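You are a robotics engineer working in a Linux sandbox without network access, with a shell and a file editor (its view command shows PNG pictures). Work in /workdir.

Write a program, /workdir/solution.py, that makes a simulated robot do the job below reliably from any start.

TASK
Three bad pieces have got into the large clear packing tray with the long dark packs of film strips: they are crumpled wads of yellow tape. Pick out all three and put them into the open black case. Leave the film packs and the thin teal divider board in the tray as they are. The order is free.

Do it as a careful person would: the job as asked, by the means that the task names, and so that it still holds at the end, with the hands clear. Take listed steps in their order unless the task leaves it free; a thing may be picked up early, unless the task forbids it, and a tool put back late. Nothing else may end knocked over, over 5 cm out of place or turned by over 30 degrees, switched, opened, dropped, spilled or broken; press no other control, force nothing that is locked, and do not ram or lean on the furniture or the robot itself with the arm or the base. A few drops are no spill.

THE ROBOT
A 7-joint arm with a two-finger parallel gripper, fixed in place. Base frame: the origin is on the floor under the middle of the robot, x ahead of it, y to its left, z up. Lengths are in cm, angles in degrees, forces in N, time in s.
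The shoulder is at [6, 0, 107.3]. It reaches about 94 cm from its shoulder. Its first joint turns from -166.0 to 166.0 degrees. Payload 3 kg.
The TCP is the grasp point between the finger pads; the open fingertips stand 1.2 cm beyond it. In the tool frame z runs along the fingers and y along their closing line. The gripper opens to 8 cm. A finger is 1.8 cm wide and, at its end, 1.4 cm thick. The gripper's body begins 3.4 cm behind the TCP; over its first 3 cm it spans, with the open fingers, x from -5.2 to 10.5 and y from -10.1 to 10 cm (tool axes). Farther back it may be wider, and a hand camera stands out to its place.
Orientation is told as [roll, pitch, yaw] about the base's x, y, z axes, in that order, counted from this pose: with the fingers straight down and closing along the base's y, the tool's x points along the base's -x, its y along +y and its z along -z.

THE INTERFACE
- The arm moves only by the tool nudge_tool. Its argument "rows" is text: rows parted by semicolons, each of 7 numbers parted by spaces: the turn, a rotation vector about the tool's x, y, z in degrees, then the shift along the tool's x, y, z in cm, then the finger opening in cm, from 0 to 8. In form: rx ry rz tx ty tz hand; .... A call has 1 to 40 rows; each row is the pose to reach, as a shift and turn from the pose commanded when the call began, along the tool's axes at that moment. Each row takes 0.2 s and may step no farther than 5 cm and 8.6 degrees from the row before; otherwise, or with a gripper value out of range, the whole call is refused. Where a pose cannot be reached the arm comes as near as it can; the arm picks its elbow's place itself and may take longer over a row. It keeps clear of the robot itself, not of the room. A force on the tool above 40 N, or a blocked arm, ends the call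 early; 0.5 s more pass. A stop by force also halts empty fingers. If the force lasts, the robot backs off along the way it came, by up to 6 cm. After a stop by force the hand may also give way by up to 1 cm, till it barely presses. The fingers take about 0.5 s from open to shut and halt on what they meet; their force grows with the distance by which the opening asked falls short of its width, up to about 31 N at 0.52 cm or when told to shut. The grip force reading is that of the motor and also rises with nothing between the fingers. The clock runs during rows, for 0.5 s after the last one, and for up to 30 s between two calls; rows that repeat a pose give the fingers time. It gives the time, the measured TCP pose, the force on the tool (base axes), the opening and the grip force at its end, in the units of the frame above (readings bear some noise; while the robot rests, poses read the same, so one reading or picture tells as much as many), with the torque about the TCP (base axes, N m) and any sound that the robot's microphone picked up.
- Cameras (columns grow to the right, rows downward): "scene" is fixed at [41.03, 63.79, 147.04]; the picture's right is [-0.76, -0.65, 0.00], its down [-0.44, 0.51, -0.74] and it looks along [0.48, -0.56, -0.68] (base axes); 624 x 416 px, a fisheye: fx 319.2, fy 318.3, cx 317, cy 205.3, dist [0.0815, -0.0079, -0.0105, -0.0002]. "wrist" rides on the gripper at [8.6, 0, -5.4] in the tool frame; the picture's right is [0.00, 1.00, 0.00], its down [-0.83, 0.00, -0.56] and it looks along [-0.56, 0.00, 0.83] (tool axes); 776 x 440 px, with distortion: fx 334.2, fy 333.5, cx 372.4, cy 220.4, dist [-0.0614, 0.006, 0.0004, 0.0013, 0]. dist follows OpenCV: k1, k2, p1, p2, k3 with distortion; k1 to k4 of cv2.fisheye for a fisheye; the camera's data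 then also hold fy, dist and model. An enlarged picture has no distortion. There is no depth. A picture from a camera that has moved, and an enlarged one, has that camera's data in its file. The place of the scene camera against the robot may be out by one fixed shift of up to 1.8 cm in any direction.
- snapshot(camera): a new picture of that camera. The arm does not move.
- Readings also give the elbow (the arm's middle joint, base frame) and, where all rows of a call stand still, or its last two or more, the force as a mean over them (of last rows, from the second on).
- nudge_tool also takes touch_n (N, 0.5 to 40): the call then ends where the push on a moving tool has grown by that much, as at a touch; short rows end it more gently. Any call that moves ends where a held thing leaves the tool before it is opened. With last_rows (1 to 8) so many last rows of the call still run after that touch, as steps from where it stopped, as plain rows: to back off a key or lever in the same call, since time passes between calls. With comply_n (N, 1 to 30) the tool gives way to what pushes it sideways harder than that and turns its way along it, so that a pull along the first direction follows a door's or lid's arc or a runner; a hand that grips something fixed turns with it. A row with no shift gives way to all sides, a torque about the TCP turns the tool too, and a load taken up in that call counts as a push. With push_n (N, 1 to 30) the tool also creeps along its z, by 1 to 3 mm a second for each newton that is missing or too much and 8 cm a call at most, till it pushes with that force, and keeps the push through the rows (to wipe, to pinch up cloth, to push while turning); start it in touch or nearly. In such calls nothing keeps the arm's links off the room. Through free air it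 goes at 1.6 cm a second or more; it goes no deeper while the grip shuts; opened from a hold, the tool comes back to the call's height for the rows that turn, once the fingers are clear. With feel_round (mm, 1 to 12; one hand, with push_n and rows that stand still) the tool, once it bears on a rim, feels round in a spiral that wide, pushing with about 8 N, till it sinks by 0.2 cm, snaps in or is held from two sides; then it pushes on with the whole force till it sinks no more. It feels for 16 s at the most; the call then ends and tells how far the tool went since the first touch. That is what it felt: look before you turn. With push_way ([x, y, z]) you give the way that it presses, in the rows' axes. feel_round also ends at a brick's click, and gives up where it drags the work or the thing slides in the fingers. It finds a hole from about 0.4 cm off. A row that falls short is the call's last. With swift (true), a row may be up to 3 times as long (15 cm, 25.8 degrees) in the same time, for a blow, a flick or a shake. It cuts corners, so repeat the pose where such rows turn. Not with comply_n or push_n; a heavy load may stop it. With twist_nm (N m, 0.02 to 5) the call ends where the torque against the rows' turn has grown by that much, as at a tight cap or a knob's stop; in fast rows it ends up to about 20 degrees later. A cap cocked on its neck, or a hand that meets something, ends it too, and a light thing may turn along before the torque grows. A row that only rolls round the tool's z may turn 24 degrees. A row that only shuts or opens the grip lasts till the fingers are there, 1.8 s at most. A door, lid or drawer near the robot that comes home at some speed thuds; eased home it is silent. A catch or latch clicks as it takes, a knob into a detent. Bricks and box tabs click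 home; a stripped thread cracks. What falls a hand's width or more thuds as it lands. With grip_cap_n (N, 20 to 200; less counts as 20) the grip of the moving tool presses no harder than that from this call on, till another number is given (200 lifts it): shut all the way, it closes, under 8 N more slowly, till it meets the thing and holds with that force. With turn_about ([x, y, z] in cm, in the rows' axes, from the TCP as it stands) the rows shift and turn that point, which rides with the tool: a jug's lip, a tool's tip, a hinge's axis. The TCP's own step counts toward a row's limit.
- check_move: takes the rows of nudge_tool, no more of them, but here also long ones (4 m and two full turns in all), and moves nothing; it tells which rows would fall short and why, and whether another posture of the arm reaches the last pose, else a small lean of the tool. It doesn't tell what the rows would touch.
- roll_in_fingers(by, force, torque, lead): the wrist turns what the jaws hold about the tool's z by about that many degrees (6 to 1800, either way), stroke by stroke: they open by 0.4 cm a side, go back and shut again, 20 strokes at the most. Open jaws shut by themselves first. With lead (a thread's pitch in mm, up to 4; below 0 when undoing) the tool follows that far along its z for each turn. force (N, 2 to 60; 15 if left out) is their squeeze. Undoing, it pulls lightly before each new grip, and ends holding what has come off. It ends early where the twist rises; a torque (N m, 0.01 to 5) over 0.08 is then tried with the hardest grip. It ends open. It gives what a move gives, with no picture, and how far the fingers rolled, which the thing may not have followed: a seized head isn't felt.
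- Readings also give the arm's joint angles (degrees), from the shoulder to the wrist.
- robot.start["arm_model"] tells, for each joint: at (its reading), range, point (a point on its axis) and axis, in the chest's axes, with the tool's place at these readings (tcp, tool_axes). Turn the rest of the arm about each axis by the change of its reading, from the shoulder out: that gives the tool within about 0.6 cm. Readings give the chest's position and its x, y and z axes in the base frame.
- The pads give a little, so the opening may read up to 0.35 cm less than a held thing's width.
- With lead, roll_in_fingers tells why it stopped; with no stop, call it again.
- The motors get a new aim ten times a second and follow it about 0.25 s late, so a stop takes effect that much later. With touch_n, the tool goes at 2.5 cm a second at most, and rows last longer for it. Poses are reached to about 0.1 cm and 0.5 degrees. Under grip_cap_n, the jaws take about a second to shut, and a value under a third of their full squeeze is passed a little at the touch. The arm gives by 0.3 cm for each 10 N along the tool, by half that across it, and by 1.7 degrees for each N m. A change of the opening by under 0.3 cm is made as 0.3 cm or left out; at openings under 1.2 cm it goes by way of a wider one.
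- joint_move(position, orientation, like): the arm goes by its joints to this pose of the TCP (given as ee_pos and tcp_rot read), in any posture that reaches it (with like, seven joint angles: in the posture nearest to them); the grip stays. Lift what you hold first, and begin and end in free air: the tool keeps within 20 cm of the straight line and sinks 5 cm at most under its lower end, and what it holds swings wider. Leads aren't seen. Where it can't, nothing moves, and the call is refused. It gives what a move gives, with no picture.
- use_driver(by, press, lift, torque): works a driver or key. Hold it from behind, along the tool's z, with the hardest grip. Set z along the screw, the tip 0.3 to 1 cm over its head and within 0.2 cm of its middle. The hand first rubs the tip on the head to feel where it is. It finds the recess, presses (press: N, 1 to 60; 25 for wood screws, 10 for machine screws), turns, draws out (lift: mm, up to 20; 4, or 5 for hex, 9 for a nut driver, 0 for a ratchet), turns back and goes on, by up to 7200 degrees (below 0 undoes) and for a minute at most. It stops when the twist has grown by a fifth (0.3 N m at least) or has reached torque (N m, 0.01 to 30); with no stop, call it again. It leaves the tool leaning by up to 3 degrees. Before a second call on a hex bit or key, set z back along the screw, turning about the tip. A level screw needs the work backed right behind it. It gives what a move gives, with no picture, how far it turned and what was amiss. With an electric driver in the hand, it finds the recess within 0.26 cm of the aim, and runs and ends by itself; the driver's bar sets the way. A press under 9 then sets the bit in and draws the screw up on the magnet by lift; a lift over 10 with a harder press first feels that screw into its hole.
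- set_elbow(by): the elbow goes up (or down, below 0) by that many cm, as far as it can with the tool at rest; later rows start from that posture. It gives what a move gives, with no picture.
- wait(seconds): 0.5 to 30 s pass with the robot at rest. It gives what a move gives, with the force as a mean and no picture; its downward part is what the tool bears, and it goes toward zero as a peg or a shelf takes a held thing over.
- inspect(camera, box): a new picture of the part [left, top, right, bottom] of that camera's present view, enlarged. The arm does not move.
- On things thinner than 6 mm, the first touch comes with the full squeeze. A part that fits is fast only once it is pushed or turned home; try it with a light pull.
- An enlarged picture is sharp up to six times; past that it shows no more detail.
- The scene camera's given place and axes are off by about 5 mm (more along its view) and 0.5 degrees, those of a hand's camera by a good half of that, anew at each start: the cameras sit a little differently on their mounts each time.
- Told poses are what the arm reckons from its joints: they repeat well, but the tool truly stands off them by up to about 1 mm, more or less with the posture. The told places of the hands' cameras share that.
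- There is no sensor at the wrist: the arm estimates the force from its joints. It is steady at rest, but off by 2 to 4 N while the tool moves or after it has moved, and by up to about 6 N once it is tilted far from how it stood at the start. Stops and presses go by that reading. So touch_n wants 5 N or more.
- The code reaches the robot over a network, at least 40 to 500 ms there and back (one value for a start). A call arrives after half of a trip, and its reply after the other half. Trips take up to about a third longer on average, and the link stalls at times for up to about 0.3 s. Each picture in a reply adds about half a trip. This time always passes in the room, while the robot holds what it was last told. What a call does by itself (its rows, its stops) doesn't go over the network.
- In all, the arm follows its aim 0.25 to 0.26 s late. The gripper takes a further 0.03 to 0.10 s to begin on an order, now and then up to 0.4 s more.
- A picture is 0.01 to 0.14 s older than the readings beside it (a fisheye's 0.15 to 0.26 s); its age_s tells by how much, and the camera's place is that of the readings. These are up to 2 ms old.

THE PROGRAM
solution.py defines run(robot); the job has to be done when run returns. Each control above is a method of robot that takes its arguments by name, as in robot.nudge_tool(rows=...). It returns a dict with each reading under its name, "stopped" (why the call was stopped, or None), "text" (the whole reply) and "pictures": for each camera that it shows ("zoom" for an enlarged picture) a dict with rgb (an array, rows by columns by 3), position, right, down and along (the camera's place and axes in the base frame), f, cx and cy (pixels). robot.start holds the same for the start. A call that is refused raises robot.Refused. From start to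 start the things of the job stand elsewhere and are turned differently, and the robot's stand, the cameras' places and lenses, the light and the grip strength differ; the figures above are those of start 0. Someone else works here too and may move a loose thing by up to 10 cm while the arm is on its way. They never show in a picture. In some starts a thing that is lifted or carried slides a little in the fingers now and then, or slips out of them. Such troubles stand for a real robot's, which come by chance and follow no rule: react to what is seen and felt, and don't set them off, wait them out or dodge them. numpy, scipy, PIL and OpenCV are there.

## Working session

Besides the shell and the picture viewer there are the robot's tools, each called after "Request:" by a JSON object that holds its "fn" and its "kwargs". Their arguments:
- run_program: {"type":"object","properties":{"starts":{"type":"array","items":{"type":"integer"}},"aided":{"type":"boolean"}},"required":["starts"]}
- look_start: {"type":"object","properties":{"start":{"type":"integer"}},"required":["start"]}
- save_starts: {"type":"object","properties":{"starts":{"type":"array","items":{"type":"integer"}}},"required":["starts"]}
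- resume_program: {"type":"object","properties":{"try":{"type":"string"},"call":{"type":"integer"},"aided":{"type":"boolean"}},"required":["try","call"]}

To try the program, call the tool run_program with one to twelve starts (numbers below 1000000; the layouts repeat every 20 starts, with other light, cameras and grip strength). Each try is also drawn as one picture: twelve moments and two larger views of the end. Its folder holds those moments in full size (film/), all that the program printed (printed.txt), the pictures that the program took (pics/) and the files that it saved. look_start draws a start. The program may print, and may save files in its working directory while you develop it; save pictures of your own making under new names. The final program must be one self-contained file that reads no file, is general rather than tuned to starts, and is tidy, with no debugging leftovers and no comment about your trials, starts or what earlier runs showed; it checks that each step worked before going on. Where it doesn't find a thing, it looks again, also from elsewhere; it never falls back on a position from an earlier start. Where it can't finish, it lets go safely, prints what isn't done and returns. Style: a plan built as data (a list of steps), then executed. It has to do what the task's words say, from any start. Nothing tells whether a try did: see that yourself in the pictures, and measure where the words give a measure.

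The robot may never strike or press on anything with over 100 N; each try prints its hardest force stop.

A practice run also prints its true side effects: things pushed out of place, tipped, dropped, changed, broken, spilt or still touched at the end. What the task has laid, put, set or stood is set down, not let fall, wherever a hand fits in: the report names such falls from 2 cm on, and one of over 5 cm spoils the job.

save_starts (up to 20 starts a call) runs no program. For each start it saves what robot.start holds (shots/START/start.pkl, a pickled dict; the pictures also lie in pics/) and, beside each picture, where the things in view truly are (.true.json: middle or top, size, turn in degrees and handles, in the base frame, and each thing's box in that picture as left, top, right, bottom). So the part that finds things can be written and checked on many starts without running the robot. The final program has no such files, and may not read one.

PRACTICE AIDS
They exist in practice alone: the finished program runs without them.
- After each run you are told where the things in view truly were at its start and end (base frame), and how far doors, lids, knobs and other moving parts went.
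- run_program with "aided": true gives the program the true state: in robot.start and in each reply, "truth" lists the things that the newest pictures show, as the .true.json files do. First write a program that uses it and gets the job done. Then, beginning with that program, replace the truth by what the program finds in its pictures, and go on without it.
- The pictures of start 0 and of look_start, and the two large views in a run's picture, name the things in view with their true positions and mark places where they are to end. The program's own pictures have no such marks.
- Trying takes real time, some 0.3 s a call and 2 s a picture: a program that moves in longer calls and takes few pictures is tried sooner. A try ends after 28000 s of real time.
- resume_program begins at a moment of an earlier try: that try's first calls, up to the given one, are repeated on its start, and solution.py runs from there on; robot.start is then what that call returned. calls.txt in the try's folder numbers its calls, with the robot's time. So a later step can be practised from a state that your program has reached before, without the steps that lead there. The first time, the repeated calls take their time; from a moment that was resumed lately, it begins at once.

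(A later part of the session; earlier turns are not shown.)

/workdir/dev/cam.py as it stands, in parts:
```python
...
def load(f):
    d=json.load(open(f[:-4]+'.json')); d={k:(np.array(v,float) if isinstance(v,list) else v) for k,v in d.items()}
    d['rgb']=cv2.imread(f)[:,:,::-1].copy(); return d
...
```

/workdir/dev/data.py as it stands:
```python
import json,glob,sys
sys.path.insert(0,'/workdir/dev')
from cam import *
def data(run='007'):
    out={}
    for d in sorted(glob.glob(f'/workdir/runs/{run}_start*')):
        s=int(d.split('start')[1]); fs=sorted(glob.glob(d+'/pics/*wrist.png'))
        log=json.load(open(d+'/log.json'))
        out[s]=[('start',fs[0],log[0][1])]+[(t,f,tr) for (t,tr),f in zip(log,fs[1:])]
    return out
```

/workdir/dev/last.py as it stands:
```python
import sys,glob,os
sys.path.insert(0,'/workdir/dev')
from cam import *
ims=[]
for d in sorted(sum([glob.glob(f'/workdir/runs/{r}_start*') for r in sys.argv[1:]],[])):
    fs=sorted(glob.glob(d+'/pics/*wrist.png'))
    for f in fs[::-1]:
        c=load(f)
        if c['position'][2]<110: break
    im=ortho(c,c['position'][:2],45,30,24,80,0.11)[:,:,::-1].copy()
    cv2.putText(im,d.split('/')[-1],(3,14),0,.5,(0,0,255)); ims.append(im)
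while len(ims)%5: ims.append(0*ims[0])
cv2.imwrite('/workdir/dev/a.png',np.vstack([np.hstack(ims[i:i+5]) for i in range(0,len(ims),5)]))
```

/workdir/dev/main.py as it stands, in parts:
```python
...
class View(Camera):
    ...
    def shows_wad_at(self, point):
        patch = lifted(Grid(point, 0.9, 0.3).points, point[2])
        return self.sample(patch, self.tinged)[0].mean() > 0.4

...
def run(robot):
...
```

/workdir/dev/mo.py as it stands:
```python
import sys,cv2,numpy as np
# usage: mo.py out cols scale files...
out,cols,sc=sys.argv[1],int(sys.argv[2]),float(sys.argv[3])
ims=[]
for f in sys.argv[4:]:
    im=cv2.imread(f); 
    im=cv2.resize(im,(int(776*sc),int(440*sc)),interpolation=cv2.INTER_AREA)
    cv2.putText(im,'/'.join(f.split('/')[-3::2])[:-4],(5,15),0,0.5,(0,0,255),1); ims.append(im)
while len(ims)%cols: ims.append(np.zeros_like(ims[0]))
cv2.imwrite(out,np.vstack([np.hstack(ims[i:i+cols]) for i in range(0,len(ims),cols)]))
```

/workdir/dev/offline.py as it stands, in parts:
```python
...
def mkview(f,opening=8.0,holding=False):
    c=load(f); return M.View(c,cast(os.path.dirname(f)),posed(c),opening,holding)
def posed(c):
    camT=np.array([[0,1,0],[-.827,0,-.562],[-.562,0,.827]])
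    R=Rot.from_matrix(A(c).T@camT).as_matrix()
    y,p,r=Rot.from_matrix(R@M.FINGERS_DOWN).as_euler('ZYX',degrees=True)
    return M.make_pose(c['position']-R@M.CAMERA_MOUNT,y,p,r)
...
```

View /workdir/dev/a.png

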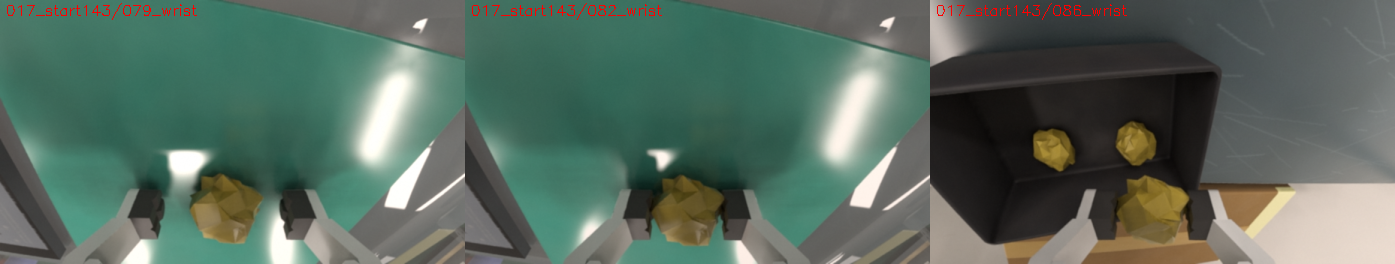

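Request:
{"fn": "run_program", "kwargs": {"starts": [147,148,149,150,151,152,153,154,2001,31412,500007,777773]}}

```text
start 147: the program ran to its end; ended at 137 s after 76 calls; force stops 0; side effects: none; picture: runs/018_start147/film.png
truly, at the start (base frame, cm): wad of used tape middle [43.8, 33.9, 76.2], turned -45.0 degrees; storage case middle [77.1, 14.9, 78.3], turned 45.0 degrees; wad of used tape middle [36.8, 50.8, 76.3], turned -45.0 degrees; wad of used tape middle [54.5, 36.1, 76.1], turned -45.0 degrees
truly, at the end (base frame, cm): wad of used tape middle [82.0, 16.8, 76.2], turned -50.0 degrees; storage case middle [77.1, 14.9, 78.3], turned 45.0 degrees; wad of used tape middle [73.1, 14.8, 76.0], turned 141.0 degrees; wad of used tape middle [75.8, 9.8, 76.1], turned -27.0 degrees; divider board middle [36.5, 52.5, 75.0], turned -59.0 degrees
Done: 3 wads are in the case.

start 148: the program ran to its end; ended at 161 s after 94 calls; force stops 0; side effects: none; picture: runs/018_start148/film.png
truly, at the start (base frame, cm): wad of used tape middle [50.9, 33.9, 76.2], turned -45.0 degrees; storage case middle [84.1, 14.8, 78.3], turned 45.0 degrees; wad of used tape middle [43.9, 50.8, 76.3], turned -45.0 degrees; wad of used tape middle [61.5, 36.1, 76.1], turned -45.0 degrees
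truly, at the end (base frame, cm): wad of used tape middle [79.2, 13.7, 76.2], turned 131.0 degrees; storage case middle [84.1, 14.8, 78.3], turned 45.0 degrees; wad of used tape middle [83.8, 8.6, 76.0], turned -53.0 degrees; wad of used tape middle [87.5, 17.1, 76.1], turned -24.0 degrees; divider board middle [43.7, 52.6, 75.0], turned -59.0 degrees
pick up wad 3: the wad is not between the fingers
Done: 3 wads are in the case.

start 149: the program ran to its end; ended at 157 s after 76 calls; force stops 0; side effects: none; picture: runs/018_start149/film.png
truly, at the start (base frame, cm): wad of used tape middle [47.4, 30.4, 76.2], turned -45.0 degrees; storage case middle [80.6, 11.3, 78.3], turned 45.0 degrees; wad of used tape middle [40.4, 47.3, 76.3], turned -45.0 degrees; wad of used tape middle [58.0, 32.6, 76.1], turned -45.0 degrees
truly, at the end (base frame, cm): wad of used tape middle [85.1, 12.5, 76.2], turned -47.0 degrees; storage case middle [80.6, 11.3, 78.3], turned 45.0 degrees; wad of used tape middle [79.5, 6.4, 76.1], turned -27.0 degrees; divider board middle [40.0, 49.0, 75.0], turned -59.0 degrees
Done: 3 wads are in the case.

start 150: the program ran to its end; ended at 192 s after 100 calls; force stops 0; side effects: none; picture: runs/018_start150/film.png
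truly, at the start (base frame, cm): wad of used tape middle [47.4, 23.3, 76.2], turned -45.0 degrees; storage case middle [80.6, 4.2, 78.3], turned 45.0 degrees; wad of used tape middle [40.4, 40.2, 76.3], turned -45.0 degrees; wad of used tape middle [58.0, 25.5, 76.1], turned -45.0 degrees
truly, at the end (base frame, cm): storage case middle [80.6, 4.3, 78.3], turned 45.0 degrees; wad of used tape middle [84.6, 4.7, 76.0], turned -40.0 degrees; wad of used tape middle [79.5, -0.1, 76.1], turned -32.0 degrees; divider board middle [40.1, 41.9, 75.0], turned -60.0 degrees
pick up wad 2: the wad is not between the fingers
Done: 3 wads are in the case.

start 151: the program ran to its end; ended at 148 s after 80 calls; force stops 0; side effects: none; picture: runs/018_start151/film.png
truly, at the start (base frame, cm): wad of used tape middle [43.8, 33.9, 76.2], turned -45.0 degrees; storage case middle [77.1, 14.9, 78.3], turned 45.0 degrees; wad of used tape middle [36.8, 50.8, 76.3], turned -45.0 degrees; wad of used tape middle [54.5, 36.1, 76.1], turned -45.0 degrees; divider board middle [36.5, 52.5, 75.0], turned -59.0 degrees
truly, at the end (base frame, cm): wad of used tape middle [82.7, 17.4, 76.2], turned -49.0 degrees; storage case middle [77.1, 14.9, 78.3], turned 45.0 degrees; wad of used tape middle [78.9, 20.1, 76.0], turned 146.0 degrees; wad of used tape middle [76.8, 11.2, 76.1], turned -30.0 degrees; divider board middle [36.5, 52.5, 75.0], turned -59.0 degrees
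Done: 3 wads are in the case.

start 152: the program ran to its end; ended at 137 s after 76 calls; force stops 0; side effects: none; picture: runs/018_start152/film.png
truly, at the start (base frame, cm): wad of used tape middle [50.9, 33.9, 76.2], turned -45.0 degrees; storage case middle [84.1, 14.9, 78.3], turned 45.0 degrees; wad of used tape middle [43.9, 50.8, 76.3], turned -45.0 degrees; wad of used tape middle [61.5, 36.1, 76.1], turned -45.0 degrees
truly, at the end (base frame, cm): wad of used tape middle [79.0, 13.0, 76.2], turned 140.0 degrees; storage case middle [84.1, 14.9, 78.3], turned 45.0 degrees; wad of used tape middle [90.3, 15.7, 76.0], turned -15.0 degrees; divider board middle [43.6, 52.5, 75.0], turned -59.0 degrees
Done: 3 wads are in the case.

start 153: the program ran to its end; ended at 137 s after 76 calls; force stops 0; side effects: none; picture: runs/018_start153/film.png
truly, at the start (base frame, cm): wad of used tape middle [47.4, 30.4, 76.2], turned -45.0 degrees; storage case middle [80.6, 11.3, 78.3], turned 45.0 degrees; wad of used tape middle [40.4, 47.3, 76.3], turned -45.0 degrees; wad of used tape middle [58.0, 32.6, 76.1], turned -45.0 degrees
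truly, at the end (base frame, cm): wad of used tape middle [86.2, 12.4, 76.2], turned -31.0 degrees; storage case middle [80.6, 11.3, 78.3], turned 45.0 degrees; wad of used tape middle [82.5, 16.4, 76.0], turned 133.0 degrees; wad of used tape middle [79.8, 6.6, 76.1], turned -27.0 degrees; divider board middle [40.0, 49.0, 75.0], turned -59.0 degrees
Done: 3 wads are in the case.

start 154: the program ran to its end; ended at 136 s after 76 calls; force stops 0; side effects: none; picture: runs/018_start154/film.png
truly, at the start (base frame, cm): wad of used tape middle [50.9, 33.9, 76.2], turned -45.0 degrees; storage case middle [84.1, 14.8, 78.3], turned 45.0 degrees; wad of used tape middle [43.9, 50.8, 76.3], turned -45.0 degrees; wad of used tape middle [61.5, 36.1, 76.1], turned -45.0 degrees
truly, at the end (base frame, cm): wad of used tape middle [78.4, 13.2, 76.2], turned 153.0 degrees; storage case middle [84.1, 14.8, 78.3], turned 45.0 degrees; wad of used tape middle [82.9, 8.7, 76.0], turned -34.0 degrees; wad of used tape middle [87.5, 17.2, 76.1], turned -32.0 degrees; divider board middle [43.6, 52.5, 75.0], turned -60.0 degrees
Done: 3 wads are in the case.

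start 2001: the program ran to its end; ended at 143 s after 76 calls; force stops 0; side effects: none; picture: runs/018_start2001/film.png
truly, at the start (base frame, cm): wad of used tape middle [47.4, 30.4, 76.2], turned -45.0 degrees; storage case middle [77.1, 11.5, 78.3], turned -134.0 degrees; wad of used tape middle [40.4, 47.3, 76.3], turned -45.0 degrees; wad of used tape middle [58.0, 32.5, 76.1], turned -45.0 degrees
truly, at the end (base frame, cm): wad of used tape middle [81.4, 13.0, 76.2], turned -47.0 degrees; storage case middle [77.1, 11.5, 78.3], turned -134.0 degrees; wad of used tape middle [72.7, 13.2, 76.0], turned 147.0 degrees; wad of used tape middle [75.3, 6.8, 76.1], turned -32.0 degrees; divider board middle [40.1, 49.0, 75.0], turned -60.0 degrees
Done: 3 wads are in the case.

start 31412: the program ran to its end; ended at 167 s after 94 calls; force stops 0; side effects: none; picture: runs/018_start31412/film.png
truly, at the start (base frame, cm): wad of used tape middle [50.9, 33.9, 76.2], turned -45.0 degrees; storage case middle [84.1, 14.9, 78.3], turned 45.0 degrees; wad of used tape middle [43.9, 50.8, 76.3], turned -45.0 degrees; wad of used tape middle [61.5, 36.1, 76.1], turned -45.0 degrees; divider board middle [43.6, 52.5, 75.0], turned -59.0 degrees
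truly, at the end (base frame, cm): wad of used tape middle [85.7, 19.9, 76.2], turned 145.0 degrees; storage case middle [84.2, 14.9, 78.3], turned 45.0 degrees; wad of used tape middle [90.2, 15.4, 76.1], turned -26.0 degrees; divider board middle [43.6, 52.6, 75.0], turned -59.0 degrees
pick up wad 1: the wad is not between the fingers
Done: 3 wads are in the case.

start 500007: the program ran to its end; ended at 133 s after 76 calls; force stops 0; side effects: none; picture: runs/018_start500007/film.png
truly, at the start (base frame, cm): wad of used tape middle [43.9, 33.9, 76.2], turned -45.0 degrees; storage case middle [77.1, 14.8, 78.3], turned 45.0 degrees; wad of used tape middle [36.9, 50.8, 76.3], turned -45.0 degrees; wad of used tape middle [54.5, 36.1, 76.1], turned -45.0 degrees; divider board middle [36.5, 52.5, 75.0], turned -59.0 degrees; packing tray middle [60.8, 57.0, 76.2], turned -61.0 degrees
truly, at the end (base frame, cm): wad of used tape middle [81.5, 16.0, 76.2], turned -49.0 degrees; storage case middle [77.1, 14.9, 78.3], turned 45.0 degrees; wad of used tape middle [76.4, 10.8, 76.1], turned -31.0 degrees; divider board middle [36.5, 52.5, 75.0], turned -60.0 degrees
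Done: 3 wads are in the case.

start 777773: the program ran to its end; ended at 177 s after 80 calls; force stops 0; side effects: none; picture: runs/018_start777773/film.png
truly, at the start (base frame, cm): wad of used tape middle [47.4, 30.4, 76.2], turned -45.0 degrees; storage case middle [80.6, 11.3, 78.3], turned 45.0 degrees; wad of used tape middle [40.4, 47.3, 76.3], turned -45.0 degrees; wad of used tape middle [58.0, 32.6, 76.1], turned -45.0 degrees
truly, at the end (base frame, cm): wad of used tape middle [84.3, 14.6, 76.2], turned -37.0 degrees; storage case middle [80.6, 11.3, 78.3], turned 45.0 degrees; wad of used tape middle [80.4, 7.9, 76.1], turned -27.0 degrees; divider board middle [40.0, 49.0, 75.0], turned -59.0 degrees
Done: 3 wads are in the case.
```

```bash
cd /workdir/dev; python last.py 018; cp a.png b.png; md5sum ../solution.py main.py ../runs/018_start147/solution.py; python - <<'E'
import glob,json,subprocess,sys
sys.path.insert(0,'/workdir/dev')
from offline import *
out=[]
for d in ['017_start146','018_start148','018_start150','018_start31412']:
    fs=sorted(glob.glob('/workdir/runs/'+d+'/pics/*wrist.png')); z=[json.load(open(f[:-4]+'.json'))['position'][2] for f in fs]
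    for i,f in enumerate(fs):
        if z[i]<84 and not mkview(f,6).shows_wad_at(posed(load(f))[:3]): out+=[fs[i-1],f]
subprocess.run(['python','mo.py','a.png','4','0.4']+out)
E
```

```text
9831b78e1a9c3f1339e8a35f162f9ad5  ../solution.py
9831b78e1a9c3f1339e8a35f162f9ad5  main.py
9831b78e1a9c3f1339e8a35f162f9ad5  ../runs/018_start147/solution.py
```

View /workdir/dev/b.png

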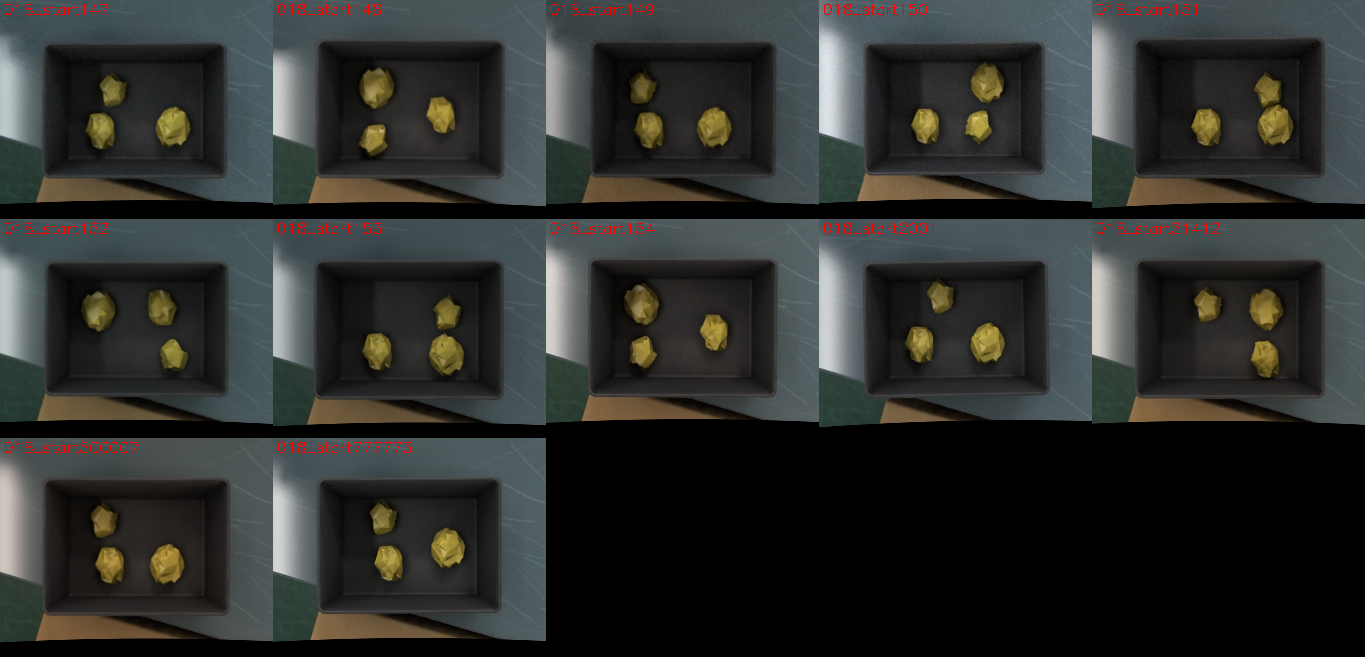

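View /workdir/dev/a.png

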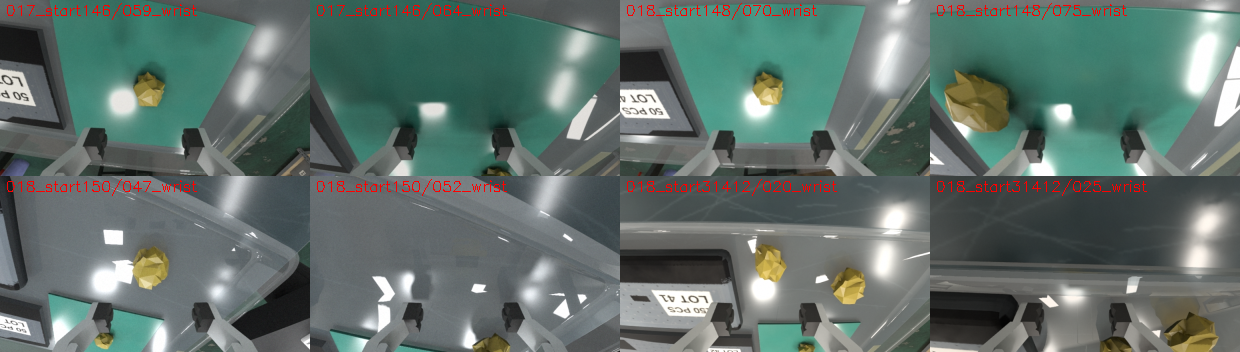

